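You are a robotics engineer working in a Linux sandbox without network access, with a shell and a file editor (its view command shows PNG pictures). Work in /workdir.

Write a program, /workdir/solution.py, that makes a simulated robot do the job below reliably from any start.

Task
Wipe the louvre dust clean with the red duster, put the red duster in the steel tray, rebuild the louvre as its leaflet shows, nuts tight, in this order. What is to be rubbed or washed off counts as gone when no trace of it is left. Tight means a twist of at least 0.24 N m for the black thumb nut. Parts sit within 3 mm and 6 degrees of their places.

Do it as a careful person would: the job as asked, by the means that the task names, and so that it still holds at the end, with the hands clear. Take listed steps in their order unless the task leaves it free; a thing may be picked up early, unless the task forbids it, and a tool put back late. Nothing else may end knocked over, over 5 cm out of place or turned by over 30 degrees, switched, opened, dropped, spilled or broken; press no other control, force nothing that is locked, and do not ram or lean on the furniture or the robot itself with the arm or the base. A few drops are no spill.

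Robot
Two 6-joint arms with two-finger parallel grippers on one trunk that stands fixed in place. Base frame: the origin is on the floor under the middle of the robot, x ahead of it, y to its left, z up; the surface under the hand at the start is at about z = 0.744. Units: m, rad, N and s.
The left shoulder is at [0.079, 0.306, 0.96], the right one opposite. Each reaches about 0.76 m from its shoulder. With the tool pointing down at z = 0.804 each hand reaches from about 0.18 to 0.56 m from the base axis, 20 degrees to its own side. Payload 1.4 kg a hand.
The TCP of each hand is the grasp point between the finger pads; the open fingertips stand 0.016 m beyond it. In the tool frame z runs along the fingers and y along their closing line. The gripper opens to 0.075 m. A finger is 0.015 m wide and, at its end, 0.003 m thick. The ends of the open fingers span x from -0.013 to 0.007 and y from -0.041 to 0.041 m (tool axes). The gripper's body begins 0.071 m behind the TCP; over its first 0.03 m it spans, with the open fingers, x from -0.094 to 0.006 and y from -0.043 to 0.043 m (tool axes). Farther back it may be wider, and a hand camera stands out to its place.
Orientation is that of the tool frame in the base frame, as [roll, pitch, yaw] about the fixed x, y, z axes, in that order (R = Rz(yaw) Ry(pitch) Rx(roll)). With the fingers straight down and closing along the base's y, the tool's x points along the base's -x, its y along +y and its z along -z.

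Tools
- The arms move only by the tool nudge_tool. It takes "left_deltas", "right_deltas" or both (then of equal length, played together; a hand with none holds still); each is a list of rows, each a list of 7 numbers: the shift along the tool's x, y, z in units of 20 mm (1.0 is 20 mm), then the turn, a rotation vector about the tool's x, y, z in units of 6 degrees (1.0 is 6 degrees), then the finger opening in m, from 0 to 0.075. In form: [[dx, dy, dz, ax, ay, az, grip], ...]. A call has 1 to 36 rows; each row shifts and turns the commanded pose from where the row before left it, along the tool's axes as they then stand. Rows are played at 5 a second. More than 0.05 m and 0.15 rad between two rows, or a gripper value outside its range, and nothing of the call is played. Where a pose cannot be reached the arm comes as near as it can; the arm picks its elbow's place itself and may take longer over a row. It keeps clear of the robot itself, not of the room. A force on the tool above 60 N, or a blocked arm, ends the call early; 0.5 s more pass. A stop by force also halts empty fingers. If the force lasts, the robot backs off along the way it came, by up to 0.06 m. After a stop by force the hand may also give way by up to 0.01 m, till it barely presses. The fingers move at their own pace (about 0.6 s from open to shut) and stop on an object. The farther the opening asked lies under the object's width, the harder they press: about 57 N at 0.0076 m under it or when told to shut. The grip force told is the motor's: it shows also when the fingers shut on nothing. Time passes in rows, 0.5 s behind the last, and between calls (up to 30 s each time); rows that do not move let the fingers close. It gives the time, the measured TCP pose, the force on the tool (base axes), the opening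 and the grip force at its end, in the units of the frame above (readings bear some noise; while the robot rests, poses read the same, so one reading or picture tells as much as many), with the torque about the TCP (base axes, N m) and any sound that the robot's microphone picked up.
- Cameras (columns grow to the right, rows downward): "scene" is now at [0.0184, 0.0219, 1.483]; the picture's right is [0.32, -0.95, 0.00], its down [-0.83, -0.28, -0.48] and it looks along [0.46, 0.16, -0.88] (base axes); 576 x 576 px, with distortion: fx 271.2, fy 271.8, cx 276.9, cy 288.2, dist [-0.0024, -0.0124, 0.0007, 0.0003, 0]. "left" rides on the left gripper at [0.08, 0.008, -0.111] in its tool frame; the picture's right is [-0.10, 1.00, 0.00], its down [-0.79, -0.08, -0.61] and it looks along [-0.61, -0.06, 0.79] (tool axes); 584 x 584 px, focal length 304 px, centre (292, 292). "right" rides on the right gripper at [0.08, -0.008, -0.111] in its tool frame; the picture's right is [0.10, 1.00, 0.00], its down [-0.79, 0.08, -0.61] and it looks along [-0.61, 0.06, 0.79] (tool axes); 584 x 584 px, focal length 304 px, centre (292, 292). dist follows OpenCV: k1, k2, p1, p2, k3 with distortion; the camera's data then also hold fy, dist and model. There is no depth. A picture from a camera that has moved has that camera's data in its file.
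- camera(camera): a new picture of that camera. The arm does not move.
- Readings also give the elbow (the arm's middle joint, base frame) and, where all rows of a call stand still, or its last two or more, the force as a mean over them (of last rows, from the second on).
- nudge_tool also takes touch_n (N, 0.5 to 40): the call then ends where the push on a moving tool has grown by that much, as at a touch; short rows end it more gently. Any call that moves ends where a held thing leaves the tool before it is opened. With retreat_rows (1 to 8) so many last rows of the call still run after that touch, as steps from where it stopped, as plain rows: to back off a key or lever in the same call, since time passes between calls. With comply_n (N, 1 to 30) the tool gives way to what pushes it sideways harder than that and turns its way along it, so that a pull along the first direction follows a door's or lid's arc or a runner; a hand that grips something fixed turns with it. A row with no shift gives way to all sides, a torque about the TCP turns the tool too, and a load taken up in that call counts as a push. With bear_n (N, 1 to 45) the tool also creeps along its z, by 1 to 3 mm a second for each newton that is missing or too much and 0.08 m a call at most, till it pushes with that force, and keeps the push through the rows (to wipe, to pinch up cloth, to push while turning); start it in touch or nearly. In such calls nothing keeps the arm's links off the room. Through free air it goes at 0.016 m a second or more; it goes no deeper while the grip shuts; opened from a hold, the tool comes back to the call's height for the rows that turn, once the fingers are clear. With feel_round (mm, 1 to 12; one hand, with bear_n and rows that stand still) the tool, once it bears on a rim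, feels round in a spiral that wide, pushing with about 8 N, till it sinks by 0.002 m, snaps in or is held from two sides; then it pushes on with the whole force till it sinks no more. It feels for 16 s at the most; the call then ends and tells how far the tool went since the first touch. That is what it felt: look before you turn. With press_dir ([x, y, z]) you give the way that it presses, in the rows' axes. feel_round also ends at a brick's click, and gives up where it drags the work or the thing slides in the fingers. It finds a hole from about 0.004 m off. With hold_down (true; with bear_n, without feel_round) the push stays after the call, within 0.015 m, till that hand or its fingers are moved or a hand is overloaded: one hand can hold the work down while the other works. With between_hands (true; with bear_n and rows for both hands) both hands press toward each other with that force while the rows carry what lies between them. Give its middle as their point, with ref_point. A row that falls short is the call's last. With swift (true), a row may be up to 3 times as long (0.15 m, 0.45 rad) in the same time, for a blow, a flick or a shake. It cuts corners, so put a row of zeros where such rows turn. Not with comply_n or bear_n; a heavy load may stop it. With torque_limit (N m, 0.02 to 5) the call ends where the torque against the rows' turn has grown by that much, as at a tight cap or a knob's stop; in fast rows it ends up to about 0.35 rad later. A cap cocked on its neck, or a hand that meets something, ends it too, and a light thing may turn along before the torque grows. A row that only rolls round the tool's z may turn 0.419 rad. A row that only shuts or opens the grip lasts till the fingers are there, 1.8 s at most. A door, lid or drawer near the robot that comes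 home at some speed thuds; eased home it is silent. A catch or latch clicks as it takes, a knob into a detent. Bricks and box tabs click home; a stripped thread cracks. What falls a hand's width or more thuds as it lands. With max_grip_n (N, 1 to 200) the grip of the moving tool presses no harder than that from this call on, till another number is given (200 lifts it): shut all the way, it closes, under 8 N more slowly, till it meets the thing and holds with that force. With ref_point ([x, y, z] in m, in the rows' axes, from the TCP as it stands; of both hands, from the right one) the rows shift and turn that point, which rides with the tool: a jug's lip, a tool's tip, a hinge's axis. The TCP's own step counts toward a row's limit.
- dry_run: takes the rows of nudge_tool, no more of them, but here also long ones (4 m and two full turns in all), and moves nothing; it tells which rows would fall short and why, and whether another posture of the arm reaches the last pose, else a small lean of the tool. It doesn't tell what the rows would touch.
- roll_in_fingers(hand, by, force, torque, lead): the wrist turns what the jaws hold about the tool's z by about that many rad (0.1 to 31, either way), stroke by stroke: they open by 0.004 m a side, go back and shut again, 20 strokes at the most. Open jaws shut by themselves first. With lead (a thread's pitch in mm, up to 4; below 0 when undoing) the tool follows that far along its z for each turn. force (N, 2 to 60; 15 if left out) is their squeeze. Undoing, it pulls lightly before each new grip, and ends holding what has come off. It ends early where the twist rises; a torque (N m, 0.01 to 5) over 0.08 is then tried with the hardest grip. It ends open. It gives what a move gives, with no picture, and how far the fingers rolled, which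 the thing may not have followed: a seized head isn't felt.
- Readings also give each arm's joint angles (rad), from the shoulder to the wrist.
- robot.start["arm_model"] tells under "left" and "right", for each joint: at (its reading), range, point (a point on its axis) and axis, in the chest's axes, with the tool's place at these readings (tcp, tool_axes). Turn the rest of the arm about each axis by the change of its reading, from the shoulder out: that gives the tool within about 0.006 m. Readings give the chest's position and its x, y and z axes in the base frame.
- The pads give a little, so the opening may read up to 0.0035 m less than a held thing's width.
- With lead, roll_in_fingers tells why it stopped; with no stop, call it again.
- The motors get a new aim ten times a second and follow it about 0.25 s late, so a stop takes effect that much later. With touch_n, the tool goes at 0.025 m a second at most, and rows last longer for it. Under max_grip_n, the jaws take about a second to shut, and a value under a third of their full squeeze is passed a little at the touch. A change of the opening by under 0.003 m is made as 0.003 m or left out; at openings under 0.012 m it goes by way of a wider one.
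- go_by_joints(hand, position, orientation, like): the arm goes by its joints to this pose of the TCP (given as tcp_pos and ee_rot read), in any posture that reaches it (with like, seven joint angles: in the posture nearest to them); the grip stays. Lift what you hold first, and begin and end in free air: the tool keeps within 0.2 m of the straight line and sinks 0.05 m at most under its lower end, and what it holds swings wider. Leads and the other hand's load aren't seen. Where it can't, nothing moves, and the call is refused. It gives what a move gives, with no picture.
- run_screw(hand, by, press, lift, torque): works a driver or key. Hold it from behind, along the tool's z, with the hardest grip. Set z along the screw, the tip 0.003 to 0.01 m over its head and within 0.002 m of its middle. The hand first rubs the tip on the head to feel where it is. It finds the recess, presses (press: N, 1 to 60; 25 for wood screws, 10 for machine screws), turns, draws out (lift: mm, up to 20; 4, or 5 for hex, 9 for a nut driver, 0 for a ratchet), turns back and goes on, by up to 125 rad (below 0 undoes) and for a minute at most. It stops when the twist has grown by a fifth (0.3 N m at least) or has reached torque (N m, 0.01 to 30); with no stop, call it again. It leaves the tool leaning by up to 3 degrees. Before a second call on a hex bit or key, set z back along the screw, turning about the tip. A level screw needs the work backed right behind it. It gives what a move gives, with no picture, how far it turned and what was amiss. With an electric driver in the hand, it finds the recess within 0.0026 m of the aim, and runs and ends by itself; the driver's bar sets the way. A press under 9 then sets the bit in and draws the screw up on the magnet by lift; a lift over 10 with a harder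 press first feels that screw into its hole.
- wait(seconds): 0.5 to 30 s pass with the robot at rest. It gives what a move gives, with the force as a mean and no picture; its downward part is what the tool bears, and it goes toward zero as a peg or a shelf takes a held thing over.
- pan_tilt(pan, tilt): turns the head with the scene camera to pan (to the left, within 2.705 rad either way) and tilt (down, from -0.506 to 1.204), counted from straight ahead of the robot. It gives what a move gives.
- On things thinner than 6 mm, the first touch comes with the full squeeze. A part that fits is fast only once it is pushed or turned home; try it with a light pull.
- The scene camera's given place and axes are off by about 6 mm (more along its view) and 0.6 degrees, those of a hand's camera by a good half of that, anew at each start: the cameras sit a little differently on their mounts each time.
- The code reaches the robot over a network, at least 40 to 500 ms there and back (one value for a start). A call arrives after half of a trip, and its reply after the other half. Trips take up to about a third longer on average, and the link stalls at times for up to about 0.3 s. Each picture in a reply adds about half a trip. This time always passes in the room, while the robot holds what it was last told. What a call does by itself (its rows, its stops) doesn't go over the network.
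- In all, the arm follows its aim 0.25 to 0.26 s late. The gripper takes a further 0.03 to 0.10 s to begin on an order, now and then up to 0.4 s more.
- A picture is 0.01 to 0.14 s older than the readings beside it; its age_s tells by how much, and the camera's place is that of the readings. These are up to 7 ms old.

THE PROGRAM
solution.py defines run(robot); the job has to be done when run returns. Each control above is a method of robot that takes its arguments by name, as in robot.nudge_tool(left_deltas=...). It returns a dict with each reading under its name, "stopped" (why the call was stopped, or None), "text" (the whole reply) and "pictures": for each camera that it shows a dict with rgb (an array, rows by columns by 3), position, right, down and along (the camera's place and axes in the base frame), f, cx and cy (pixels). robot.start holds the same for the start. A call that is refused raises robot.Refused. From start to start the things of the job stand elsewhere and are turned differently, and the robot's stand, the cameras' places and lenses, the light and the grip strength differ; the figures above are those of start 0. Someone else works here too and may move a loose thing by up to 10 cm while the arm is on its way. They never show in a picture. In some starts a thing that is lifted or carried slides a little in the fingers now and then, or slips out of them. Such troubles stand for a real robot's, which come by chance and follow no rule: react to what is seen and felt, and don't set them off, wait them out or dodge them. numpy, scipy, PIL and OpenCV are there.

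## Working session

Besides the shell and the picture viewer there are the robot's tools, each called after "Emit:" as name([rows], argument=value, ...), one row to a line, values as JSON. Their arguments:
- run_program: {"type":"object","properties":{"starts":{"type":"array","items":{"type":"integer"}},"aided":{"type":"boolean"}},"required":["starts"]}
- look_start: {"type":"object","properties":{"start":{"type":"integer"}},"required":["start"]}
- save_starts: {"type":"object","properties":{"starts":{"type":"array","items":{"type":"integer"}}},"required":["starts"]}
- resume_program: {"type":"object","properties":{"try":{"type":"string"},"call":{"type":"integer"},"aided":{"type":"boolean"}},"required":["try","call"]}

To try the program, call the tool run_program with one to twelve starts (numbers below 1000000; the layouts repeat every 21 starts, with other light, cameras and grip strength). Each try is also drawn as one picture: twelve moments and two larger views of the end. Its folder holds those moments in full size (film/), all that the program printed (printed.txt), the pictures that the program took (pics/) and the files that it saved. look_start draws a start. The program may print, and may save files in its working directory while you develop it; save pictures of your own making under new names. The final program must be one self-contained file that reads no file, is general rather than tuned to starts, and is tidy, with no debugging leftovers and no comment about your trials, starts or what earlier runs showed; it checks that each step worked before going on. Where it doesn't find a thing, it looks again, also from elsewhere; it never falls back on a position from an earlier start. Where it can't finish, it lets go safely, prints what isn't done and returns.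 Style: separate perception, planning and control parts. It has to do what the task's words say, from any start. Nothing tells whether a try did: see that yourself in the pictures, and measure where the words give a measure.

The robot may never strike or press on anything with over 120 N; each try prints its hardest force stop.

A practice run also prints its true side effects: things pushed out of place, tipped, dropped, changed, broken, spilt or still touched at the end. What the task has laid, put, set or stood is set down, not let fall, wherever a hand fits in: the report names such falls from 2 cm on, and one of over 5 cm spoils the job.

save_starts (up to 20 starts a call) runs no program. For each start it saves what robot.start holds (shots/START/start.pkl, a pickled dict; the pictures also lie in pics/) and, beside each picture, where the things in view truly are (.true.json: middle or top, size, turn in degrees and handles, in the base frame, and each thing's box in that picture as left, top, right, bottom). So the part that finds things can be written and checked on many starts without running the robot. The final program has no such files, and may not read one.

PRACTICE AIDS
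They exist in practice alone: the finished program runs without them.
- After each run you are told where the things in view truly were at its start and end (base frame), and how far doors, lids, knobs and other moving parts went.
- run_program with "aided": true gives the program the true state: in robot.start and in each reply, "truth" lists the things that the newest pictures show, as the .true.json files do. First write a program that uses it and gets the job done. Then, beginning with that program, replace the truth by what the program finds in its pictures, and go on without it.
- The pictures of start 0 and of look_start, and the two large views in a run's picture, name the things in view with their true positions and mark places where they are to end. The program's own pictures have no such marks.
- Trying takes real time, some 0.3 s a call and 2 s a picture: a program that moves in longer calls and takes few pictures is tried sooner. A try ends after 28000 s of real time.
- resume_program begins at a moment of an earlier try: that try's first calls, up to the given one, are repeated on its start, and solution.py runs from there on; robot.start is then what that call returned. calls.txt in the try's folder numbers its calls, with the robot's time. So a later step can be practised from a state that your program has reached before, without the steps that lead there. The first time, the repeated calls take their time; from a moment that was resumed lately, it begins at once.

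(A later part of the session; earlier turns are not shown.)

```bash
cd /workdir; ls keep | grep -c 033; ./lg 033_start115 40 70 | cut -c1-200; ./lg 033_start115 313 500 2>&1 | cut -c1-200 | grep -v 'TROUBLE' | head -60
```

```text
12
 |[-0.4 0.9 -2.6] 0.2
44 fingers 0.0343 0.0
49 stock duster(34-468) tray(36-460) [1 1 2 9 1 4]
49 in tray True ((1.0) array([-3.32 -7.49]))
49 == clearing the frame's opening t 120.5 real 386
51 stock nut(1520) [1 1 2 9 1 3]
54 stock nut(1520) nut(-48-22) [1 1 2 9 1 4]
54 grasp left 0.18 [9.7 20.2 -16.6] yaw -0.0 tilt 25.0 roll 0.0 -> [95.6 317.4 -17] yaw 30.0 tilt 25.0 roll 0.0 |[-1.8 0.2 -1.4] 1.0
58 fingers 0.023 30.7
60  SLID nut [1 -3 1] tilt 1 h 29
63 held True fit 29/29/44 [0 0.3 0 0.7 0.1 -0.5] ['true' ([102.3 317.7 -5.0] 1)] mine [100.9 318.3 -4.8 30.1] |[-0.9 -2.4 1.6] 1.8
69 stock [1 1 2 9 1 3]
69 == fitting vane 1 t 157.2 real 413

313  seen [0 2.1]
313 sits True ['true' ([1.3 -110.7 -13.0] 0)]
313 == fitting the tie bar t 554.6 real 808
316 stock bar(21982) [1 1 2 0 1 3]
316 grasp left 4.78 [215.2 10.9 -13.5] yaw 91.1 tilt -0.0 roll -27.0 -> [-35 70.5 21.7] yaw -90.0 tilt -0.0 roll -27.0 |[-0.3 -1.4 -0.7] 0.7
320  MOVED bar [217 81] by [6 -2 1] 27
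320 fingers 0.0094 53.6
326 held True fit 32/45/164 [-0.1 -0.1 0 0.4 0 -0] ['true' ([-41.5 17.8 28.0] 0)] mine [-42.1 14.2 30.1 -89.8] |[-1.8 0.4 3.1] 5.1
344 grasp right 0.16 [-42.1 -72.2 21.2] yaw 90.0 tilt 19.8 roll -0.2 -> [0 -74.2 12.1] yaw 90.0 tilt 20.0 roll 0.0 |[0.2 0.2 0.2] 1.1
348 fingers 0.0094 54.1
353 held True fit 48/52/164 [0 0.2 0 0.1 -0.2 -0] ['true' ([-3.1 -12.9 16.0] 0)] mine [-3 -13.8 18.7 90.4]
354  SLID bar [-2 -4 -0] tilt 1 h 28
362  poise [-0.1 -0.3 -0.2 -0.4] |[0.2 2.8 8.1] 4.2
363 comb 4.0 |[0.5 -1 6.3] 7.1
366 comb 7.0
369  SLID bar [-2 1 3] tilt 1 h 3 |[0.3 -1 7.3] 3.5
370 in True bar [2.8 1.3 4.9] |[0.3 1.6 7.9] 3.3 |[0.6 2.1 8.7] 3.9
376  SLID bar [3 2 0] tilt 3 h 7 |[0.6 1.3 7.8] 3.1
385  seen [-1 3.9]
391 HUNT tie bar [0 0 8 90] False ['true' ([1.3 2.6 4.0] 1)]
391  seen [-1 6.2]
391 sits False ['true' ([1.3 2.6 4.0] 1)]
397  seen [-1.1 4]
403 HUNT tie bar [0 0 8 90] False ['true' ([1.3 2.6 4.0] 1)]
403  seen [-0.8 4.8]
403 sits False ['true' ([1.3 2.6 4.0] 1)]
406 grasp right 0.12 [0.9 -72.3 15.5] yaw 89.6 tilt 16.4 roll -0.6 -> [0 -73.3 12.1] yaw 90.0 tilt 15.0 roll 0.0 |[0 -0.3 0.2] 1.4
410 fingers 0.0094 53.8
414  SLID bar [3 0 2] tilt 0 h 20
415 held True fit 40/48/164 [0 0 0 0.4 0 0.1] ['true' ([-3.6 -11 19.0] 0)] mine [-2.7 -12.7 21.2 89.8]
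422  poise [-0.1 0.7 0.4 0.6] |[0.2 2.4 6.4] 2.5
423 comb 4.0
424  SLID bar [-1 -4 -0] tilt 1 h 5 |[0.7 0 6.5] 4.2
426 comb 7.0 |[0.2 -0.5 7.4] 2.7
430 in False bar [4.6 -0.4 5.2]
431  SLID bar [-3 4 -2] tilt 1 h 56 |[0.5 -2 -4.7] -1.8
432  SLID bar [6 0 1] tilt 1 h 46
435 held True fit 43/47/164 [0 0 0 0.3 0 0.1] ['true' ([-2.1 -12.7 17.0] 1)] mine [-1.7 -14.2 19.7 90]
436  SLID bar [-4 -3 -0] tilt 1 h 28
438  poise [0 -0.6 -0.4 0.1] |[0.7 3.5 7.1] 3.0
439 comb 4.0 |[1 1.6 6.9] 3.1
442 comb 7.0 |[0 -0.6 7.1] 3.4
446 in False bar [5 -0.2 5]
447  SLID bar [-2 2 -2] tilt 2 h 51 |[-0.3 -3.1 -8.9] -2.0
448  SLID bar [4 -3 1] tilt 1 h 52
451 held True fit 42/47/164 [0 0 0 0.3 0 0.1] ['true' ([-38.1 -17.3 26.0] 1)] mine [-37.7 -18.4 28.2 89.9]
453  SLID bar [1 2 3] tilt 1 h 9 |[0.5 -0.9 3.7] 5.5
458 grasp right 0.11 [-41 -74.3 21] yaw 90.1 tilt 14.9 roll -0.3 -> [0 -73.3 12.1] yaw 90.0 tilt 15.0 roll 0.0 |[0.6 -0.4 0.5] 1.3
462 fingers 0.0094 53.7
467 held True fit 48/53/164 [0 -0.2 0 0.1 0.1 0.1] ['true' ([-3.1 -17 14.0] 1)] mine [-2.5 -16.9 17 90]
470  poise [0 -0.2 -0.4 0.6] |[0.3 0.6 10.3] 3.7
471 comb 4.0
474  SLID bar [-4 1 0] tilt 1 h 5 |[1 2.1 6.7] 4.1
474 comb 7.0
475  SLID bar [2 -4 -1] tilt 2 h 6
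477  SLID bar [-3 3 2] tilt 1 h 5 |[0.4 -0.3 6.6] 4.2
478 in False bar [7.2 -1.5 4.6]
479  SLID bar [-2 3 -2] tilt 2 h 50 |[0.4 -2 -6.1] 0.3
480  SLID bar [7 -1 0] tilt 2 h 42
```

```bash
cd /workdir/dev && python t33.py new3 n1 2>&1 | tail -8 | cut -c1-600; tail -40 /tmp/t39b.txt | cut -c1-110 | head -5; python t29.py 420 4 033_start115 51,69,316,325,326,327,387,389 2>&1 | tail -2
```

```text
{('trip', 'scene'): 71, ('trip', 'hand'): 138}
('trip', 'hand', '+', 'known') 1
('trip', 'hand', '+', 'odd') 1 22_30:399(93,538)
('trip', 'hand', '-', 'known') 2 22_15:17(47,380) 22_30:399(77,540)
('trip', 'hand', '-', 'odd') 2 22_30:363(64,493) 22_30:381(131,438)
multiprocessing.pool.RemoteTraceback: 
"""
Traceback (most recent call last):
```

View /workdir/v/a.png

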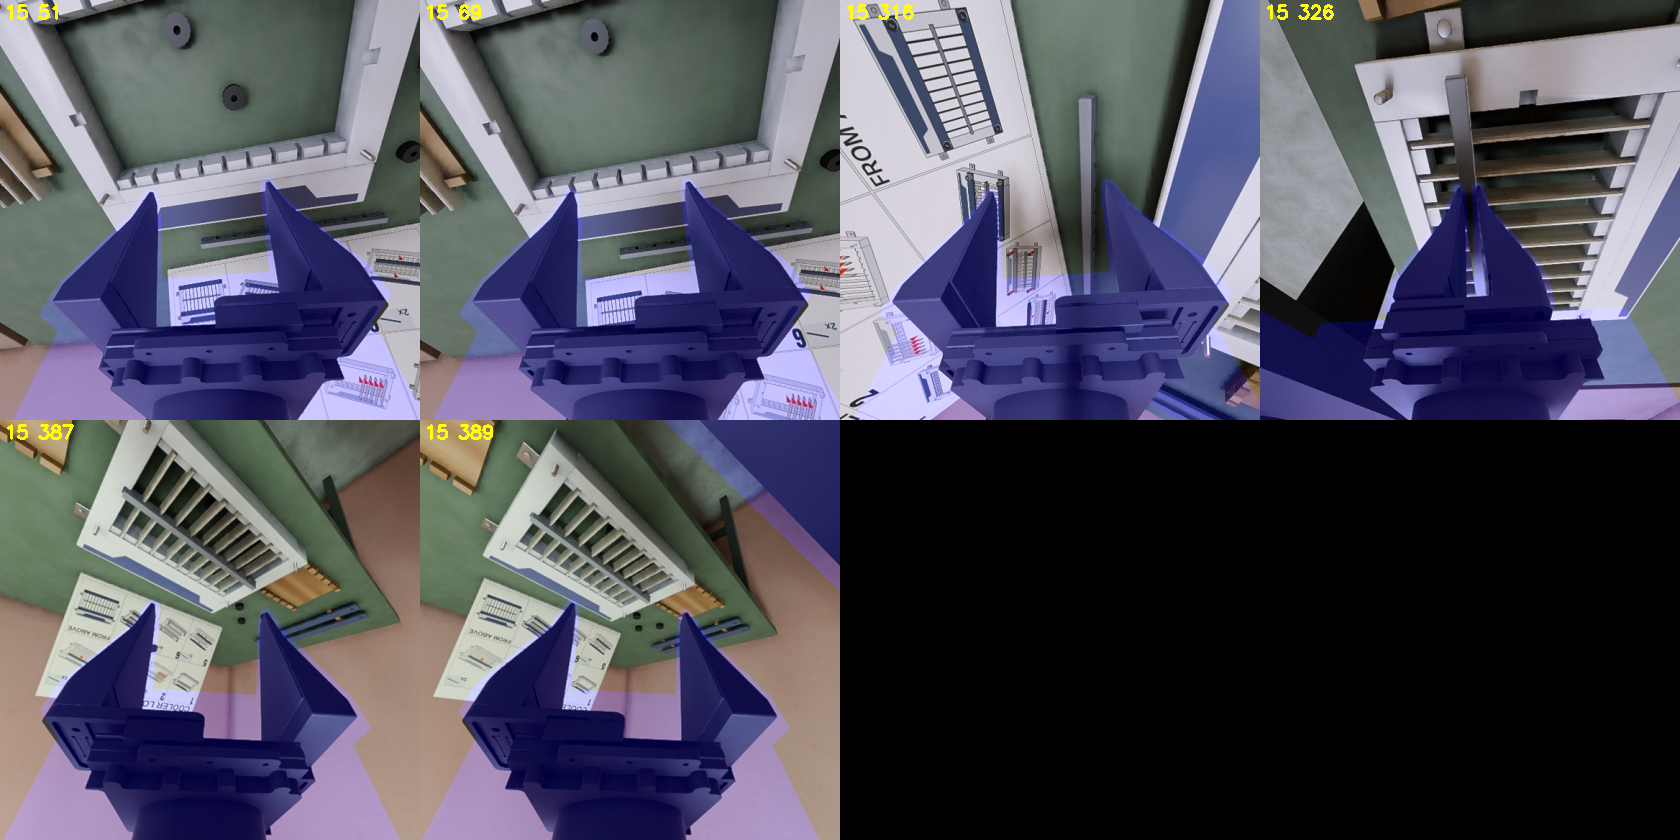

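```bash
cd /workdir/dev && cat > t47.py <<'E'
"""t47 run n u v: why a nut is missed"""
from dv import *
run=sys.argv[1];d=data(run);S=SEARCHES[NUT];ims=[]
for n in eval('['+sys.argv[2]+']'):
    r=[x for x in d['pics'] if x['n']==n][0];room=room_at(d,r);p=getpic(run,r).without(room.all_but(NUT));c=np.array([float(sys.argv[3]),float(sys.argv[4]),-23])*MM
    R=S.rough_places(p,room.area_round(c,.1),10);print(n,'rough',[(place_of(x)[:2]*1e3).round() for x in R])
    f=S.fit(p,min(R+[pose(c+[.003,0,0])],key=lambda x:norm(place_of(x)-c)));ring=along_edges(ring_of(rectangle(*S.around[0])),3*MM)[0]-NUT.size[2]*UP
    print(' fit',f.matched,f.seen,f.total,(place_of(f.place)*1e3).round(),'green',p.share_of('table',apply(f.place,ring)),[p.share_of('black',q) for q in np.split(apply(f.place,NUT.top()),4)],S.holds(f))
    x,y=p.project(c).astype(int).clip(60,520);ims+=[cv2.resize(o[y-60:y+60,x-60:x+60],(300,300)) for o in (canvas(p,blind=True),np.dstack([p.tone('black')*255]*3).astype(np.uint8))]
    print(' rgb',p.read(p.rgb,p.project(apply(f.place,NUT.top()))).mean(0),'table',np.median(p.read(p.rgb,p.project(apply(f.place,ring))),0))
sheet(ims,'a',4)
E
python t47.py 033_start115 51,69 -48 -22 2>&1 | tail; cd ..; ./lg 033_start115 340 470 pic | grep pic | cut -c1-150 | head -20; grep -n "pic" dev/log.py | head -5 | cut -c1-330
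```

```text
51 rough [array([14., 20.]), array([-48., -20.])]
 fit 17 44 44 [-46. -19. -23.] green 0.9799069 [np.float32(0.7030871), np.float32(0.83292294), np.float32(0.7058544), np.float32(0.77619547)] False
 rgb [70.11 73.53 76.24] table [100.92 113.2  100.84]
69 rough [array([-46., -20.])]
 fit 18 44 44 [-46. -19. -23.] green 0.9613063 [np.float32(0.7011629), np.float32(0.8280583), np.float32(0.72265625), np.float32(0.80914474)] False
 rgb [70.69 73.93 77.03] table [ 99.6  111.65  99.84]
341 pic right [69.3 -23.6 123.8] yaw 58.2 tilt 35.2 roll 0.2 frame (318 334) rest [0.09 -0.08 0.26 2.42 -0.65 -1.88]
344 pic right [-35.5 -101.2 73.5] yaw 89.3 tilt 18.9 roll -0.1 frame (439 446) rest [0.14 -0.03 -0.21 -1.84 -0.25 -0.23]
353 pic right [-4.2 -87 31.4] yaw 90.3 tilt 19.6 roll 0.4 frame (392 401) rest [-0.02 0.23 -0.24 -0.32 1.98 -0.24]
382 pic right [-95.8 -91.5 63.7] yaw 90.2 tilt 7.0 roll 0.5 frame (326 329) rest [0.33 0.16 0.13 -2.65 -0.03 -0.04]
385 pic right [34.1 -123.5 77.3] yaw 89.4 tilt 8.0 roll 0.4 frame (296 316) rest [0.23 0.41 0.81 3.32 -1.6 -2.65]
387 pic right [-126.7 -79.4 233.4] yaw 36.3 tilt 26.1 roll -0.7 frame (615 622) rest [-0.04 0.23 0 0.55 0.3 4.01]
389 pic right [-178.1 -95.9 232.5] yaw 41.3 tilt 25.9 roll -0.6 frame (564 620) rest [0.02 0.12 -0.03 -0.77 -1.03 2.89]
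391 pic right [-65.7 -60.6 176.3] yaw 31.5 tilt 36.1 roll 0.7 frame (529 535) rest [-0.28 0.39 0.05 1.08 -0.52 0.39]
394 pic right [-98.9 -88.1 77.5] yaw 89.8 tilt 8.5 roll -0.6 frame (374 378) rest [0.08 0.03 -0.19 -1.08 0.97 -0.24]
397 pic right [34.5 -122.6 77.5] yaw 89.6 tilt 8.0 roll 0.1 frame (299 319) rest [0.14 0.28 0.67 3.6 -1.25 -2.86]
399 pic right [-129 -85.4 232.2] yaw 36.4 tilt 25.8 roll -1.0 frame (621 626) rest [-0.02 0.11 -0.01 -0.24 -0.56 2.08]
401 pic right [-178.1 -97.5 233.4] yaw 41.5 tilt 26.0 roll -0.7 frame (567 622) rest [0.04 0.06 -0.01 -0.99 -1.14 2.02]
403 pic right [-66.6 -61.7 178] yaw 31.7 tilt 36.5 roll 0.8 frame (528 533) rest [-0.25 0.35 0.07 0.78 -0.41 -0.41]
406 pic right [-0.9 -93.3 81.2] yaw 90.0 tilt 16.7 roll -1.0 frame (409 419) rest [-0.14 0.02 -0.38 0.58 2.49 0.75]
415 pic right [-3 -89.6 31] yaw 89.7 tilt 14.4 roll 0.2 frame (391 401) rest [-0.06 0.05 -0.23 0.85 1.75 -0.08]
435 pic right [-1.7 -91.3 28.5] yaw 89.8 tilt 15.0 roll 0.2 frame (388 398) rest [-0.08 0.06 -0.23 0.47 1.63 -0.05]
451 pic right [-37.9 -95.6 38] yaw 89.7 tilt 14.3 roll 0.1 frame (359 365) rest [0 -0.13 -0.11 -1.31 0.16 -1.01]
458 pic right [-44 -97.9 71.6] yaw 90.2 tilt 13.8 roll 0.4 frame (426 434) rest [0.03 0.17 -0.13 0.41 0.23 0.6]
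467 pic right [-2.5 -90.8 30.3] yaw 89.9 tilt 14.4 roll 0.3 frame (391 400) rest [-0.02 0.04 -0.08 0.44 0.63 -0.28]
1:import pickle as _pk,time as _time,os as _os,traceback as _tb
44:    if arm: LOG('pic',name,TL(arm.tool),'frame',getattr(p,'frame',None),'rest',arm.calibration.rest*SC)
45:wrap_method(Workplace,'picture',_keep);wrap_method(Workplace,'scene_picture',_keep)
46:def _fit(f,r,picture,shape,*a,**k):
47:    if shape is FRAME: picture.frame=(f.matched,f.seen)
```

```bash
cd /workdir && grep -n "^NUT\|^BAR\|^VANE\|^STRIP" -A1 src/20_shapes.py | cut -c1-200; sed -n '/^class Fit/,/^def /p' src/30_pictures.py; cat dev/t32.py dev/t33.py
```

```text
169:VANE = Part("vane", ["light"], (168, 4, 26), creases=True,
170-            stand=[(-57, -15, 14, 58), (57, -15, 14, 58), (0, -27, 128, 58)])
171:BAR = Part("tie bar", ["not green"], (280, 10, 16))
172:STRIP = Part("trim strip", ["bluish"], (326, 29, 6), holes=[(-148.5, 4), (148.5, 4)],
173-             stand=[(-100, -6, 16, 60), (100, -6, 16, 60), (0, -13, 200, 60)])
174:NUT = Nut("thumb nut", ["dark"], (23.2, 23.2, 13))
175-TRAY = Part("tray", [], (170, 140, 22))
class Fit:
    """A shape laid onto the edges in a picture.

    The shape may move about a pivot, by as much as the covariance of such motions allows.
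    """

    TRIALS = np.random.default_rng(0).normal(size=(24000, 6)).clip(-2.2, 2.2) * 1.2
    WEAKEST_EDGE = 4

    def __init__(self, picture, shape, place, covariance, pivot=None, screens=(), tones=None):
        self.picture, self.covariance, self.tones = picture, covariance, tones or shape.tones
        self.start = place if pivot is None else pivot
        self.in_pivot = inv(self.start) @ place
        points, tangents = shape.outline(apply(inv(place), [picture.eye])[0])
        free = ~np.any([np.zeros(len(points), bool)] + [box.hides(apply(place, points), picture.eye) for box in screens], 0)
        self.points, self.tangents = apply(self.in_pivot, points[free]), tangents[free] @ self.in_pivot[:3, :3].T
        self.total, self.pivot = len(points), self.start
        self.matched = self.seen = 0
        self.information = np.zeros((6, 6))
        if picture.shows(apply(self.start, self.points)).sum() >= 6:
            self.search()

    @property
    def place(self):
        return self.pivot @ self.in_pivot

    @property
    def share(self):
        return self.matched / max(self.seen, 1)

    @property
    def motion(self):
        return untwist(inv(self.start) @ self.pivot)

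    def slopes(self, pivot, normals):
        """How far each point moves across its edge, in pixels, for each small motion of the pivot."""
        local = self.picture.in_camera(apply(pivot, self.points))
        scaled = normals * self.picture.focal / np.maximum(local[:, 2:], 1e-3)
        pull = np.c_[scaled, -(scaled * local[:, :2]).sum(1) / np.maximum(local[:, 2], 1e-3)]
        pull = pull @ self.picture.camera[:3, :3].T @ pivot[:3, :3]
        return np.c_[np.cross(self.points, pull), pull]

    def search(self):
        world = apply(self.start, self.points)
        shown = self.picture.shows(world)
        slopes = self.slopes(self.start, self.picture.normals(world, self.tangents @ self.start[:3, :3].T))[shown]
        doubt = np.sqrt(np.einsum("ni,ij,nj->n", slopes, self.covariance, slopes).mean())
        if doubt < 1.5:
            guesses, radii = [self.start], (4, 3, 2.5)
        else:
            guesses = [self.start] + self.guesses(doubt, slopes)
            radii = (10, 7, 5, 3.5, 2.5, 2.5) if doubt > 10 else (5, 3.5, 2.5, 2.5)
        results = [self.refine(pivot, radii) for pivot in guesses]
        _, self.pivot, self.matched, self.seen, self.information = max(results, key=lambda result: result[0])

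    def guesses(self, doubt, slopes):
        """The few motions, out of many tried, that lay the outline best onto the blurred picture."""
        picture = self.picture
        motions = self.TRIALS[:int(np.clip(150 * doubt ** 2, 1500, len(self.TRIALS)))]
        motions = motions @ np.linalg.cholesky(self.covariance).T
        world = apply(self.start, self.points)
        near = np.flatnonzero(np.abs(picture.project(world) - picture.centre).max(1) < picture.centre.max() + 2 * doubt)
        near = near[np.linspace(0, len(near) - 1, min(len(near), 130)).astype(int)]
        normals = picture.normals(world[near], self.tangents[near] @ self.start[:3, :3].T)
        pivots = self.start @ twist(motions)
        scores = (picture.agreement(picture.project(apply(pivots, self.points[near])), normals, self.tones, doubt / 5) ** 2).sum(1)
        metric, chosen = slopes.T @ slopes / len(slopes), []
        for _ in range(5):
            best = scores.argmax()
            chosen.append(pivots[best])
            apart = motions - motions[best]
            scores[((apart @ metric) * apart).sum(1) < max(2.5, doubt / 3) ** 2] = -1
        return chosen

    def measure(self, pivot, radius):
        """The strongest rise of the tone near each point: where it is, its normal, and whether there is one."""
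        picture = self.picture
        world = apply(pivot, self.points)
        pixels, normals = picture.project(world), picture.normals(world, self.tangents @ pivot[:3, :3].T)
        steps = np.arange(-radius - 1, radius + 1.01, 0.5)
        across = pixels[:, None] + normals[:, None] * steps[:, None]
        aside = (normals[:, ::-1] * [-1.5, 1.5])[:, None]
        profiles = np.array([sum(picture.read(picture.tone(tone), across + k * aside) for k in (-1, 0, 1)) / 3
                             for tone in self.tones])
        rise, steps = (profiles[..., 2:] - profiles[..., :-2]).max(0), steps[1:-1]
        peak = (rise * (1 - 0.4 * (steps / radius) ** 2))[:, 1:-1].argmax(1) + 1
        before, at, after = (rise[np.arange(len(peak)), peak + k] for k in (-1, 0, 1))
        offset = steps[peak] + np.clip(0.25 * (before - after) / np.minimum(before - 2 * at + after, -1e-6), -0.5, 0.5)
        shown = picture.shows(world)
        return pixels + normals * offset[:, None], normals, shown & (at > self.WEAKEST_EDGE), shown

    def refine(self, pivot, radii):
        prior = np.linalg.inv(self.covariance)
        for radius in radii:
            edges, normals, found, shown = self.measure(pivot, radius)
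            for _ in range(4):
                misses = ((self.picture.project(apply(pivot, self.points)) - edges) * normals).sum(1)
                slopes = self.slopes(pivot, normals)
                weights = found / (max(radius / 5, 0.45) ** 2 + misses ** 2) / 4
                information = slopes.T @ (slopes * weights[:, None])
                motion = untwist(inv(self.start) @ pivot)
                pivot = pivot @ twist(-np.linalg.solve(information + prior, slopes.T @ (weights * misses) + prior @ motion))
        matched = int((found & (np.abs(misses) < 1.1)).sum())
        merit = matched - 0.3 * (shown.sum() - matched) - 0.6 * motion @ prior @ motion
        return merit, pivot, matched, int(shown.sum()), information


def sharpness(picture, places, edges, tones):
"""t32 tag parts [runs]: rerun searches on all stock pictures; hits / misses / extras against the room's lists -> /tmp/tag.pkl"""
from dv import *
import re,multiprocessing as mp
cv2.setNumThreads(1)
WANT=eval('['+sys.argv[2]+']')
def one(run):
    d=data(run);step='';jobs={};out=[]
    for l in open(f'/workdir/runs/{run}/log.txt'):
        m=re.match(r'\[(\d+)\] (.*)',l)
        if not m: continue
        if 'CHECKPOINT' in l: step=l
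        if m[2].startswith('stock'):
            jobs[int(m[1])]=[TRAY,STRIP,VANE,BAR,NUT] if 'finding' in step else [TRAY] if 'tray' in step else [NUT] if 'nut' in step or 'opening' in step else [P for P in(VANE,BAR,STRIP) if P.name in step]
    pics=d['pics']
    for i,r in enumerate(pics):
        parts=[P for P in jobs.get(r['n'],[]) if P in WANT]
        if not parts: continue
        p=getpic(run,r);nxt=pics[min(i+1,len(pics)-1)]
        for P in parts:
            room=room_at(d,r if r['things'] else nxt)
            if not r['things']: room.things=[t for t in room.things if list(Job.STOCK).index(t.part)<list(Job.STOCK).index(P)]
            view=p.without(room.all_but(P))
            area=room.area_round(np.zeros(3),1) if len(jobs[r['n']])>1 or r['cam']=='scene' else room.area_round(place_of(r['tool']),0.13+P.size[0]/2)
            found=[place_of(t.place) for t in things_in(view,P,area)]
            ever=[place_of(T) for q in pics for n,T,f in q['things'] if n==P.name and not f]
            out.append((run,r['n'],r['cam'],P.name,found,[sum(norm(x-e)<0.012 for e in ever) for x in found]))
    return out
runs=[f.split('/')[-1] for f in sorted(glob.glob('/workdir/keep/'+(sys.argv[3] if len(sys.argv)>3 else '02[2-9]*'))) if '026_' not in f]
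with mp.Pool(2) as pool: R=sum(pool.map(one,runs,1),[])
pickle.dump(R,open(f'/tmp/{sys.argv[1]}.pkl','wb'))
"""t33 old new: differences"""
import pickle,sys,numpy as np,collections
A,B=[{r[:4]:r[4:] for r in pickle.load(open(f'/tmp/{t}.pkl','rb'))} for t in sys.argv[1:3]]
C=collections.Counter();L=collections.defaultdict(list)
for k in B:
    if k not in A: continue
    kind=(k[3][-4:],'scene' if k[2]=='scene' else 'hand')
    for s,X,Y in(('-',A[k],B[k]),('+',B[k],A[k])):
        for x,n in zip(*X):
            if not any(np.linalg.norm(x-y)<0.015 for y in Y[0]): L[kind+(s,'known' if n>3 else 'odd')].append(f"{k[0][1:3]}_{k[0][9:]}:{k[1]}({x[0]*1000:.0f},{x[1]*1000:.0f})")
            elif s=='+': C[kind]+=1
print(dict(C))
for k in sorted(L): print(k,len(L[k]),*L[k][:0 if k[2:]==('+','known') else int(sys.argv[3]) if len(sys.argv)>3 else 10])
```

```bash
cd /workdir/dev && cat > t48.py <<'E'
"""t48: features of nut candidates in hand pictures -> /tmp/nutfeat.pkl"""
from dv import *
import re,multiprocessing as mp
cv2.setNumThreads(1)
num=lambda s:[float(x) for x in re.findall(r'-?\d+\.?\d*',s)]
VAR=[["dark"],["dark","off table"],["dark","not green"],["off table"]]
def one(run):
    d=data(run);S=SEARCHES[NUT];step='';ns=set();sure=[];out=[];g=None
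    for l in open(f'/workdir/keep/{run}/log.txt'):
        m=re.match(r'\[(\d+)\] +(.*)',l)
        if not m: continue
        t=m[2]
        if 'CHECKPOINT' in t: step=t
        if t.startswith('stock') and ('nut' in step or 'opening' in step or 'finding' in step): ns.add(int(m[1]))
        if t.startswith('grasp'): g=np.array(num(t)[1:3])*MM
        if t.startswith('fingers') and .02<num(t)[0]<.025 and g is not None: sure.append((int(m[1]),g))
    for r in d['pics']:
        if r['n'] not in ns or r['cam']=='scene': continue
        room=room_at(d,r);p=getpic(run,r).without(room.all_but(NUT))
        for T in S.rough_places(p,room.area_round(place_of(r['tool']),.2),8):
            F=[]
            for tones in VAR:
                f=Fit(p,NUT,T,spread((0.1,0.1,1.2),(2.6,3,1)),tones=tones);ring=along_edges(ring_of(rectangle(*S.around[0])),3*MM)[0]-NUT.size[2]*UP
                sh=[x for x in (p.share_of('black',q) for q in np.split(apply(f.place,NUT.top()),4)) if x is not None] or [0]
                gr=p.share_of('table',apply(f.place,ring))
                F.append([f.share,f.seen/f.total,np.mean(sh),min(sh),1 if gr is None else gr,*place_of(f.place)])
            x,y=p.project(place_of(T)).astype(int).clip(40,540)
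            out.append((run,r['n'],any(n>=r['n'] and norm(c-place_of(T)[:2])<.016 for n,c in sure),np.array(F),canvas(p,blind=True)[y-40:y+40,x-40:x+40].copy()))
    return out
with mp.Pool(2) as p: R=sum(p.map(one,[f.split('/')[-1] for f in sorted(glob.glob('/workdir/keep/03[13]*')+glob.glob('/workdir/keep/023*'))],1),[])
pickle.dump(R,open('/tmp/nutfeat.pkl','wb'))
E
time python t48.py 2>&1 | tail -3; cat > t49.py <<'E'
from dv import *
R=pickle.load(open('/tmp/nutfeat.pkl','rb'));y=np.array([r[2] for r in R]);X=np.array([r[3] for r in R]);print(y.sum(),(~y).sum())
base=lambda F:(F[:,1]>=.35)&(F[:,2]>.25)&(F[:,3]>.25*F[:,2])&(F[:,4]>=.4)
for v in range(4):
    F=X[:,v];print(v,[(t,int((base(F)&(F[:,0]>=t)&y).sum()),int((base(F)&(F[:,0]>=t)&~y).sum())) for t in (.3,.4,.5,.6,.7)],np.percentile(norm(F[y,5:]-X[y,0,5:])*1e3,[50,90,99]).round(1),np.percentile(F[y&base(F),0],[1,5,20]))
E
python t49.py
```

```text
393 794
0 [(0.3, 384, 148), (0.4, 381, 110), (0.5, 380, 92), (0.6, 367, 70), (0.7, 354, 56)] [0. 0. 0.] [0.34 0.6  0.94]
1 [(0.3, 383, 303), (0.4, 378, 241), (0.5, 360, 163), (0.6, 281, 104), (0.7, 213, 64)] [ 0.9  2.  11. ] [0.31 0.48 0.57]
2 [(0.3, 384, 160), (0.4, 381, 111), (0.5, 381, 96), (0.6, 370, 73), (0.7, 365, 59)] [0.  0.1 0.4] [0.34 0.67 1.  ]
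3 [(0.3, 373, 230), (0.4, 372, 167), (0.5, 320, 109), (0.6, 52, 49), (0.7, 36, 25)] [ 1.8  3.1 10.5] [0.17 0.43 0.5 ]
real	1m24.682s
user	2m33.134s
sys	0m0.837s
```

```bash
cd /workdir/dev && cat >> t49.py <<'E'
F=X[:,2];ims=[]
for r,f,b,t,x in zip(R,F,base(F),y,X):
    if (t and (f[0]<.62 or not b)) or (not t and b and f[0]>=.3 and f[2]>.5 and f[4]>.75):
        o=cv2.resize(r[4],(125,125));c=(0,255,0) if t else (255,255,0)
        cv2.putText(o,'%d/%d b%d g%d'%(100*x[0,0],100*f[0],100*f[2],100*f[4]),(1,12),0,.42,c,1);cv2.putText(o,f'{r[0][9:]}:{r[1]}',(1,120),0,.42,c,1);ims.append((f[0],o))
sheet([o for _,o in sorted(ims,key=lambda x:x[0])],'a',13)
E
python t49.py | tail -1 >/dev/null
```

```text
(no output)
```

View /workdir/v/a.png

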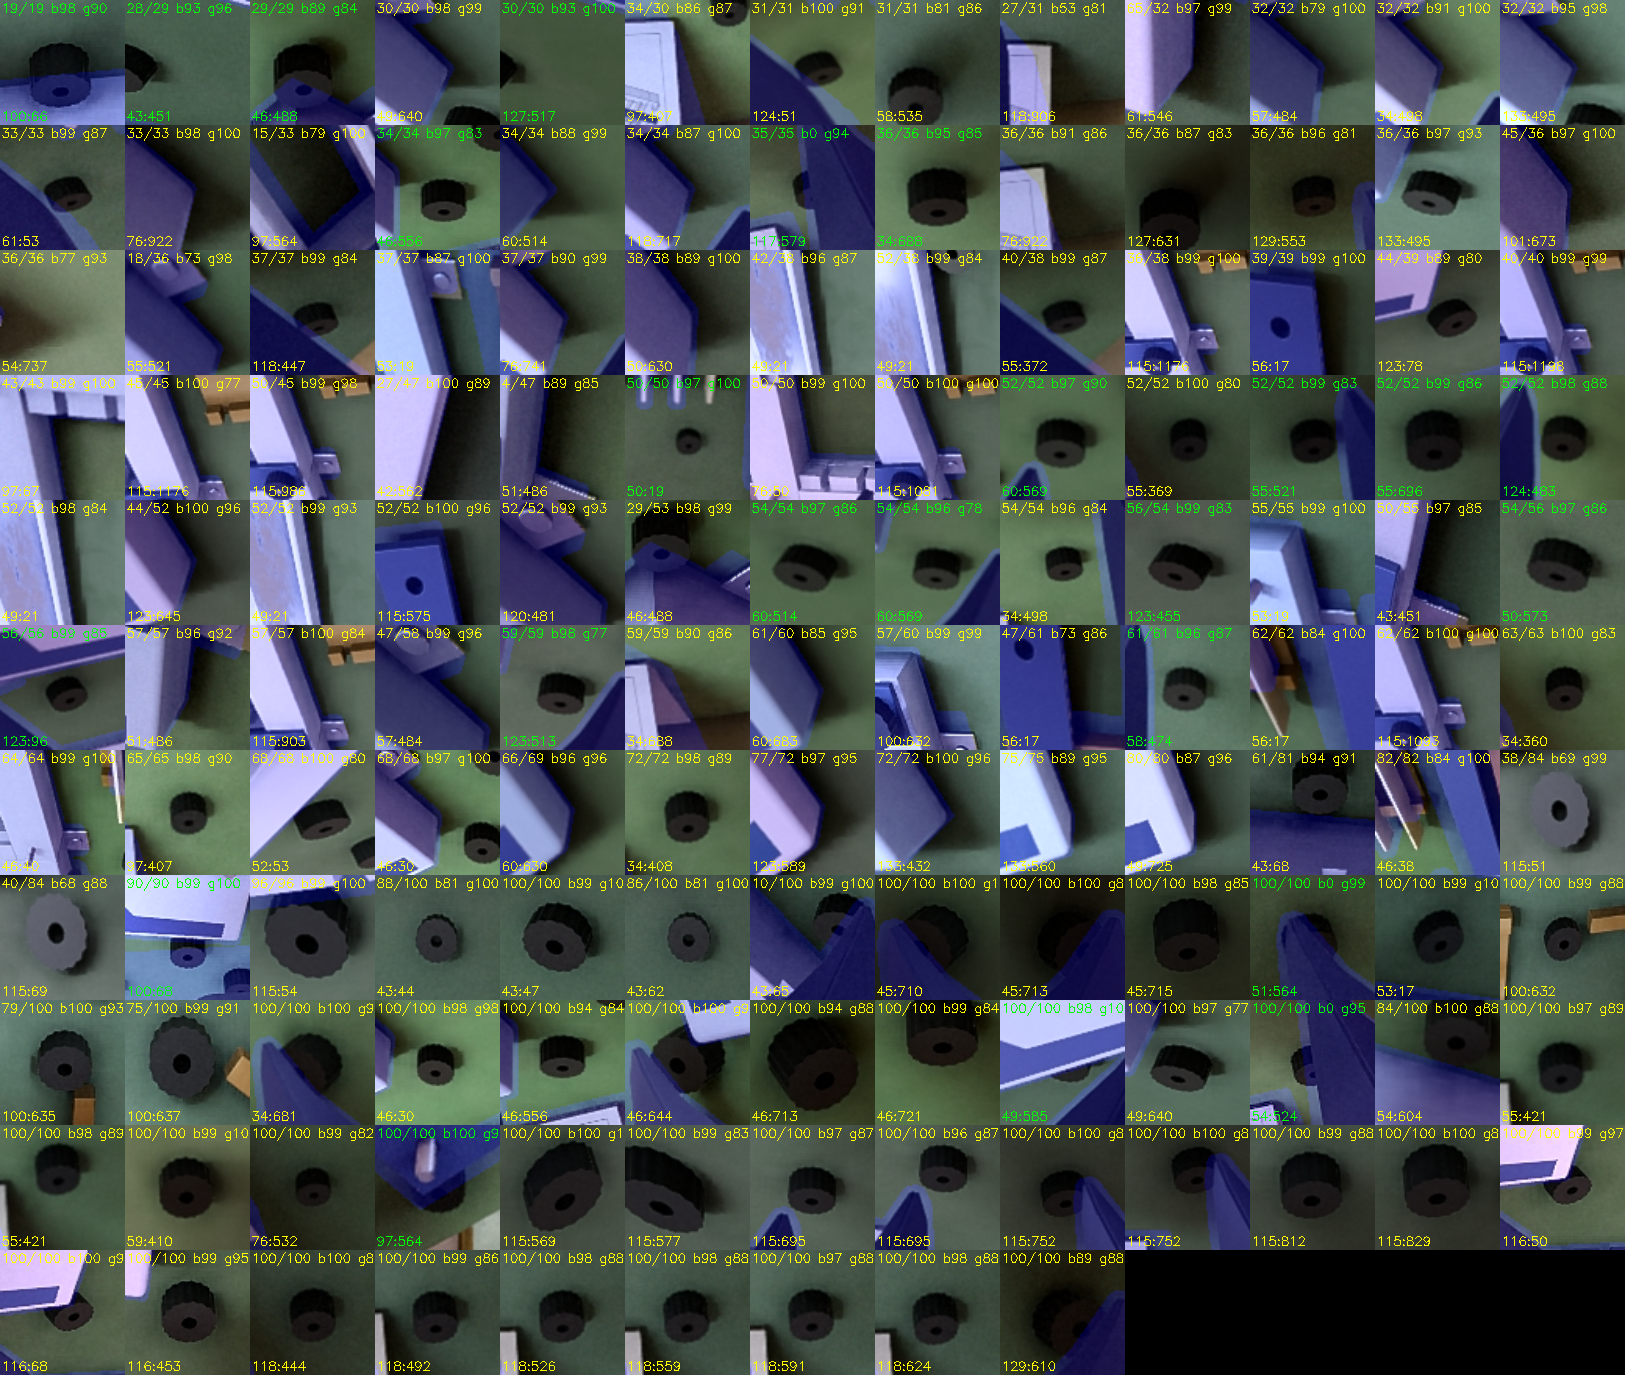

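```bash
cd /workdir/dev && python - <<'E'
from ed import *
sub('dev/t48.py',('VAR=[["dark"],["dark","off table"],["dark","not green"],["off table"]]','VAR=[[3],[5],[3,3],[5,2]]'),
("f=Fit(p,NUT,T,spread((0.1,0.1,1.2),(2.6,3,1)),tones=tones);","Q=T\n                for s in tones: f=Fit(p,NUT,Q,spread(0.1,(s,s,1)),tones=['dark','not green']);Q=f.place\n                "),
("1 if gr is None else gr,*place_of(f.place)]","1 if gr is None else gr,p.share_of('table',apply(f.place,NUT.top())) or 0,Hunt.roundness(H,p,f.place),*place_of(f.place)]"),
("def one(run):","class H: tones=['dark','not green']\ndef one(run):"),
("any(n>=r['n'] and norm(c-place_of(T)[:2])<.016 for n,c in sure)","any(n>=r['n'] and norm(c-place_of(Q)[:2])<.016 for n,c in sure)"),("p.project(place_of(T)).astype","p.project(place_of(Q)).astype"))
E
python t48.py 2>&1 | tail -3; cat > t49.py <<'E'
from dv import *
R=pickle.load(open('/tmp/nutfeat.pkl','rb'));y=np.array([r[2] for r in R]);X=np.array([r[3] for r in R]);print(y.sum(),(~y).sum())
base=lambda F:(F[:,1]>=.35)&(F[:,2]>.25)&(F[:,3]>.25*F[:,2])&(F[:,4]>=.4)
for v in range(4):
    F=X[:,v];print(v,[(t,int((base(F)&(F[:,0]>=t)&y).sum()),int((base(F)&(F[:,0]>=t)&~y).sum())) for t in (.4,.5,.6,.7,.8,.9)],np.percentile(F[y&base(F),0],[1,5,20]))
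F=X[:,3];print(np.percentile(F[y&base(F),5],[50,90,99,100]),np.percentile(F[y&base(F),6]/F[y&base(F),1],[0,1,5,50]));ims=[]
for r,f,b,t in zip(R,F,base(F),y):
    if b and ((t and (f[0]<.85 or f[5]>.4)) or (not t and .5<=f[0] and (f[0]<.95 or f[5]>.4))):
        o=cv2.resize(r[4],(100,100));c=(0,255,0) if t else (255,255,0)
        cv2.putText(o,'%d t%d r%d'%(100*f[0],100*f[5],100*f[6]/f[1]),(1,12),0,.42,c,1);ims.append((f[0],o))
sheet([o for _,o in sorted(ims,key=lambda x:x[0])],'a',14)
E
python t49.py
```

```text
411 776
0 [(0.4, 391, 112), (0.5, 390, 93), (0.6, 381, 74), (0.7, 375, 56), (0.8, 368, 49), (0.9, 362, 44)] [0.27 0.55 1.  ]
1 [(0.4, 402, 119), (0.5, 402, 106), (0.6, 401, 84), (0.7, 397, 71), (0.8, 394, 62), (0.9, 389, 52)] [0.64 0.93 1.  ]
2 [(0.4, 394, 102), (0.5, 393, 88), (0.6, 391, 69), (0.7, 390, 58), (0.8, 383, 51), (0.9, 381, 47)] [0.32 0.8  1.  ]
3 [(0.4, 401, 119), (0.5, 401, 104), (0.6, 400, 84), (0.7, 400, 69), (0.8, 396, 64), (0.9, 392, 51)] [0.75 0.95 1.  ]
[0.01 0.05 0.12 0.62] [0.   0.44 0.71 0.88]
```

View /workdir/v/a.png

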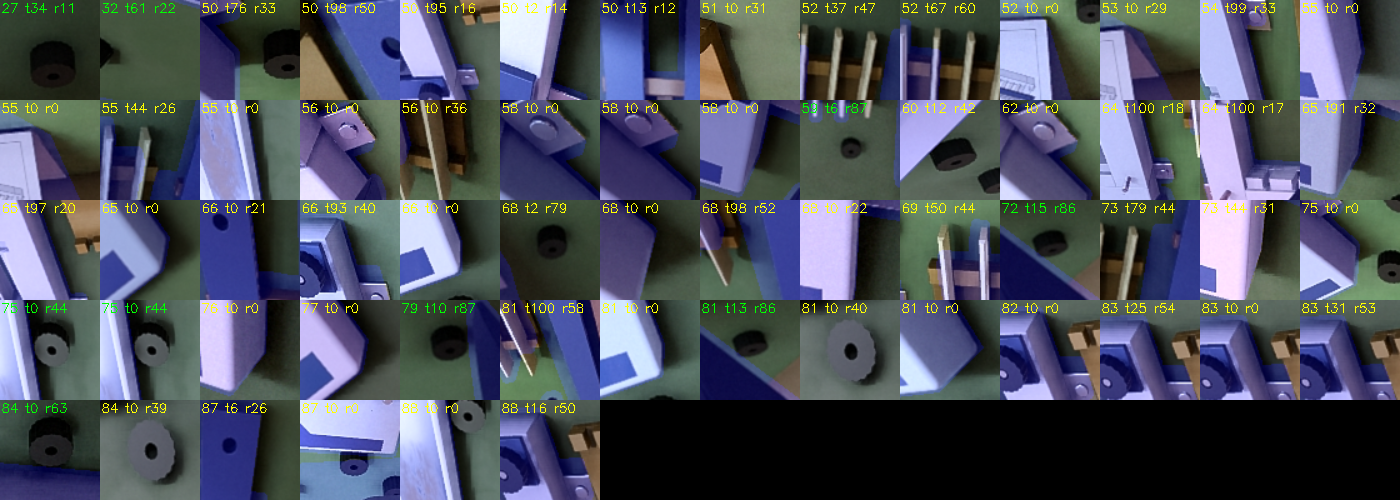

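```bash
cd /workdir/dev && python t32.py o2 NUT '03[13]*' 2>&1 | tail -3; python - <<'E'
from ed import *
sub('20',('Nut("thumb nut", ["dark"]','Nut("thumb nut", ["dark", "not green"]'))
sub('50',('''        fit = Fit(picture, self.part, place, spread((0.1, 0.1, 1.2), (2 + 25 * self.part.size[0], 2 + self.step / MM / 2, 1)))
        if self.part is NUT or fit.share < 0.25 or''','''        fit = Fit(picture, self.part, place, spread((0.1, 0.1, 1.2), (2 + 25 * self.part.size[0], 2 + self.step / MM / 2, 1)))
        if fit.share < 0.25 or'''),
('''SEARCHES = {''','''class NutSearch(Search):
    def fit(self, picture, place):
        """The nut fitted near a rough place. A shadow is as dark as a nut, but it keeps the table's hue."""
        for doubt in (5, 2):
            fit = Fit(picture, NUT, place, spread(0.1, (doubt, doubt, 1)))
            place = fit.place
        green = picture.share_of("table", apply(place, NUT.top()))
        return fit if green is not None and green < 0.15 + 0.6 * norm(picture.eye - place_of(place)) else None


SEARCHES = {'''),('    Search(NUT,','    NutSearch(NUT,'))
cut('90','''        opening = np.stack(grid((-0.07''','''            spots = free_spots(''','''        arm = self.workplace.nearest_arm(np.zeros(3))
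        for _ in range(5):
            inside = self.workplace.nuts_in_opening(arm)
            if not inside:
                return
''')
sub('80',('''    def look_about(''','''    def nuts_in_opening(self, arm):
        """The nuts that lie inside the frame. If none shows, it looks again from the sides."""
        opening, inside = np.stack(grid((-0.07, 0.07), (-0.13, 0.13), [TABLE]), -1), []
        self.use(arm)
        for points in (opening, opening * [1, 0.4, 1] + [0, 0.08, 0], opening * [1, 0.4, 1] - [0, 0.08, 0]):
            if not inside:
                self.take_stock(self.look(arm, points, nearest=0.18), [NUT], np.array([-0.1, 0.1, -0.16, 0.16]))
                inside = [nut for nut in self.room.all_of(NUT) if (np.abs(place_of(nut.place)[:2]) < (0.085, 0.135)).all()]
        return inside

    def look_about('''))
E
python t32.py n2 NUT '03[13]*' 2>&1 | tail -3; python t33.py o2 n2 14; tail -3 /tmp/t39b.txt
```

```text
{(' nut', 'scene'): 148, (' nut', 'hand'): 270}
(' nut', 'hand', '+', 'known') 7
(' nut', 'hand', '+', 'odd') 4 31_46:30(484,-582) 31_49:21(216,-598) 31_49:21(431,-595) 33_115:1198(-83,168)
(' nut', 'hand', '-', 'known') 3 31_100:632(-87,171) 31_49:725(156,163) 33_133:17(152,170)
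(' nut', 'hand', '-', 'odd') 12 31_34:50(35,-129) 31_46:38(-95,330) 31_46:38(45,347) 31_76:50(54,-128) 31_97:361(-102,359) 33_115:903(-88,168) 33_115:986(33,170) 33_115:998(30,170) 33_115:1081(-88,168) 33_115:1176(-85,182) 33_115:1176(38,170) 33_116:468(187,112)
(' nut', 'scene', '+', 'known') 1
(' nut', 'scene', '-', 'known') 1 31_97:433(18,-382)
    raise value
ValueError: The truth value of an array with more than one element is ambiguous. Use a.any() or a.all()
```

```bash
cd /workdir/dev && cat > t50.py <<'E'
from dv import *
best=[]
for f in sorted(glob.glob('/workdir/keep/033*')):
    run=f.split('/')[-1];d=data(run)
    for r in d['pics']:
        for n,T,fit in r['things']:
            if n=='tie bar' and not fit and r['cam']!='scene' and T[2,3]<-.015:
                e=apply(inv(T),[place_of(r['camera'])])[0];l=apply(inv(r['camera']),[place_of(T)])[0]
                if l[1]/l[2]<-.1 and abs(l[0]/l[2])<.7: best.append((abs(e[1])/norm(e)**2,run,r,T,np.sign(e[1])))
ims=[];seen=set()
for s,run,r,T,sg in sorted(best,key=lambda x:-x[0]):
    if run in seen or len(seen)>4: continue
    seen.add(run);p=getpic(run,r);x,z=np.meshgrid(np.arange(-150,150,.2),np.arange(6,-24,-.2))
    ims.append(np.clip(1.6*p.read(p.raw,p.project(apply(T,np.stack([x,0*x+5*sg,z],-1)*MM))),0,255).astype(np.uint8))
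Image.fromarray(np.vstack(ims)).save('/workdir/v/a.png')
E
python t50.py; cd ..; ./stp 033 bar | cut -c1-420 | sed -E 's/stock[^]]*\] //; s/fit [0-9/]+ \[[^]]*\] //g'; cat dev/x3.py
```

```text
115 316 left 4.78 t0 r-27 326held + T[-41.5 17.8 28] 0 |-1.8 0.4 3.1 344 right 0.16 t19.8 r-0.2 353held + T[-3.1 -12.9 16] 0 |0.2 2.8 8.1 comb 4.0 |0.5 -1 6.3 comb 7.0 |0.3 -1 7.3 in + bar [2.8 1.3 4.9] |0.3 1.6 7.9 |0.6 2.1 8.7 |0.6 1.3 7.8 seen [-1 3.9] HUNT tie bar [0 0 8 90] NO T[1.3 2.6 4] 1 seen [-1 6.2] sits NO T[1.3 2.6 4] 1 ! seen down 
116 303 left 3.59 t14.2 r-18 313held + T[-0.9 15.1 17] 1 |-0.2 -0.6 2.1 in + bar [0.6 -0.4 0] |0 -0.2 3.3 |0.7 0.5 3.1 seen [0 1.5] sits + T[0 3.1 0] 0 
117 406 left 2.11 t34.5 r9 415held + T[-1.1 15.9 15] 1 |3.1 -1.4 9.5 comb 4.0 |6.2 -4.9 9.9 comb 7.0 |-0.2 0.7 3.6 in NO bar [-9.1 1.8 0.8] !s not go into its seat |1.3 -0.1 0.6  442held + T[-3.8 2.2 17] 1 |3.7 -1.3 8 comb 4.0 |2.5 0.2 7.8 comb 7.0 |4.7 -2 8.7 in NO bar [-0.5 17.1 6.9] !s not go into its seat |1.7 -0.6 0.3  467held + fit 29/5
118 329 right 0.49 t10 r0 339held + T[-0.6 -15.5 17] 0 |0.9 1.4 5.6 comb 4.0 |1.1 -2.2 10.2 comb 7.0 |-0.6 -2.7 5.5 in + bar [2.4 -0.4 2.4] |1.5 1.1 6.5 |2.1 0.9 6.3 |1 1.6 6.3 seen [-1.4 4.8] HUNT tie bar [0 0 8 90] (array([1.7 1.2 12.3 89.5]) array([0.02 -0.01 1])) T[2.8 2.2 4] 1 seen [-1.5 4.7] sits NO T[2.8 2.2 4] 1 ! seen down in its seat seen [-1.5 5] HUNT tie bar [0 0 8 90] (arr
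119 316 left 1.2 t0 r0 325held + T[0.2 -14.1 19] 0 |1 0 2.7 in + bar [0 -0.9 0.7] |1.1 0.2 3.7 |1 0.7 3.8 seen [0.1 1.1] sits + T[1.3 1.8 0] 0 
120 327 left 1.8 t24.7 r9 336held + T[-1.3 13.8 12] 1 |0.6 -0.2 7.7 comb 4.0 |0.5 0.4 9.4 comb 7.0 |-0.6 -0.9 4.3 in + bar [0.4 0.7 2.1] |0.3 -1 5 |0.9 -2.5 4.9 seen [0.1 2] sits + T[1.5 0.1 0] 0 
123 334 left 0.16 t10 r0 343held + T[-0.4 20.3 15] 1 |0.6 -1.7 3.3 in + bar [1.8 0.6 1.7] |0.8 -1.7 4.1 |1.4 -1.6 4.6 seen [-0.2 1.5] sits + T[0.5 -0.3 0] 0 
124 320 left 0.97 t5 r0 329held + T[-1.1 13.3 16] 0 |1.3 0 10.1 comb 4.0 |0.9 -0.7 4 in + bar [-0.8 0.8 2] |0.8 0.2 3.9 |0.9 0.4 4.1 seen [0.1 2] sits + T[0.4 2.2 1] 0 
127 332 left 2.38 t9.9 r-9 342held + T[-0.9 12.1 14] 3 |-0.9 -1.3 8.1 comb 4.0 |0.1 -2 3 in + bar [1.4 0.2 2.2] |0.6 -1.5 4 |-0.1 -1.3 4.1 seen [0 1.6] sits + T[1.1 1.5 0] 0 
129 320 right 1.27 t35 r0 329held + T[1.7 -17.6 12] 1 |1.2 1.8 3.5 in + bar [1.9 -1.3 2.3] |1.7 1.6 4.7 |0.7 2.1 4.6 seen [-0.1 1.2] sits + T[1.1 2.6 0] 0 
131 326 left 1.9 t0 r0 336held + T[-0.6 -12 22] 1 |1.7 2.2 2.6 in + bar [2.5 -2 1.9] |1.9 2.5 3.1 |2.2 1.8 2.5 seen [-1.5 4.9] HUNT tie bar [0 0 8 90] (array([2.7 1.6 12.4 89]) array([0.02 -0.01 1])) T[3 2.5 3] 1 seen [-1 4.3] sits NO T[3 2.5 3] 1 ! seen down in its seat seen [-1.2 4.5] HUNT tie bar [0 0 8 90] (array([2.8 1.5 12.4 89]) array([0.02 -0.01 1])) T[3 2.5 3] 1 seen [-1 4.3] s
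133 331 left 0.47 t10 r0 340held + T[0.1 19.4 17] 1 |0 -1.2 3 in + bar [1.3 0.1 1.3] |0.5 -1.3 3.9 |0.8 -1.6 4.4 seen [0.3 2.2] sits + T[1.6 -0.5 0] 0 
import random
_R=random.Random(_os.urandom(4))
_TODO={P:_R.choice(ks) for P,ks in DROPS.items()}
_play=Arm.play
def _dropping(a,joints,grip=None,may_stop=False,**k):
    if _H.get('armed') and len(joints)>3:
        _H['armed']=False;m=_R.randrange(_H['from'](len(joints)),len(joints));P=_H['job'].fitter.grasp.thing.part
        _play(a,list(joints[:m+1])+[joints[m]],[0]*m+[P.size[1]+0.008]*2,may_stop=True);_play(a,[joints[m]]*3,0,may_stop=True)
        LOG('INJECTED DROP',P.name);raise Trouble('the left arm stopped: held thing left')
    return _play(a,joints,grip,may_stop,**k)
Arm.play=_dropping
def _arm_carry(s,h):
    P=s.grasp.thing.part
    if P in _TODO:
        _TODO[P]-=1
        if _TODO[P]==0: _H.update({'armed':True,'from':lambda n:0})
before(Fitter,'carry',_arm_carry)
```

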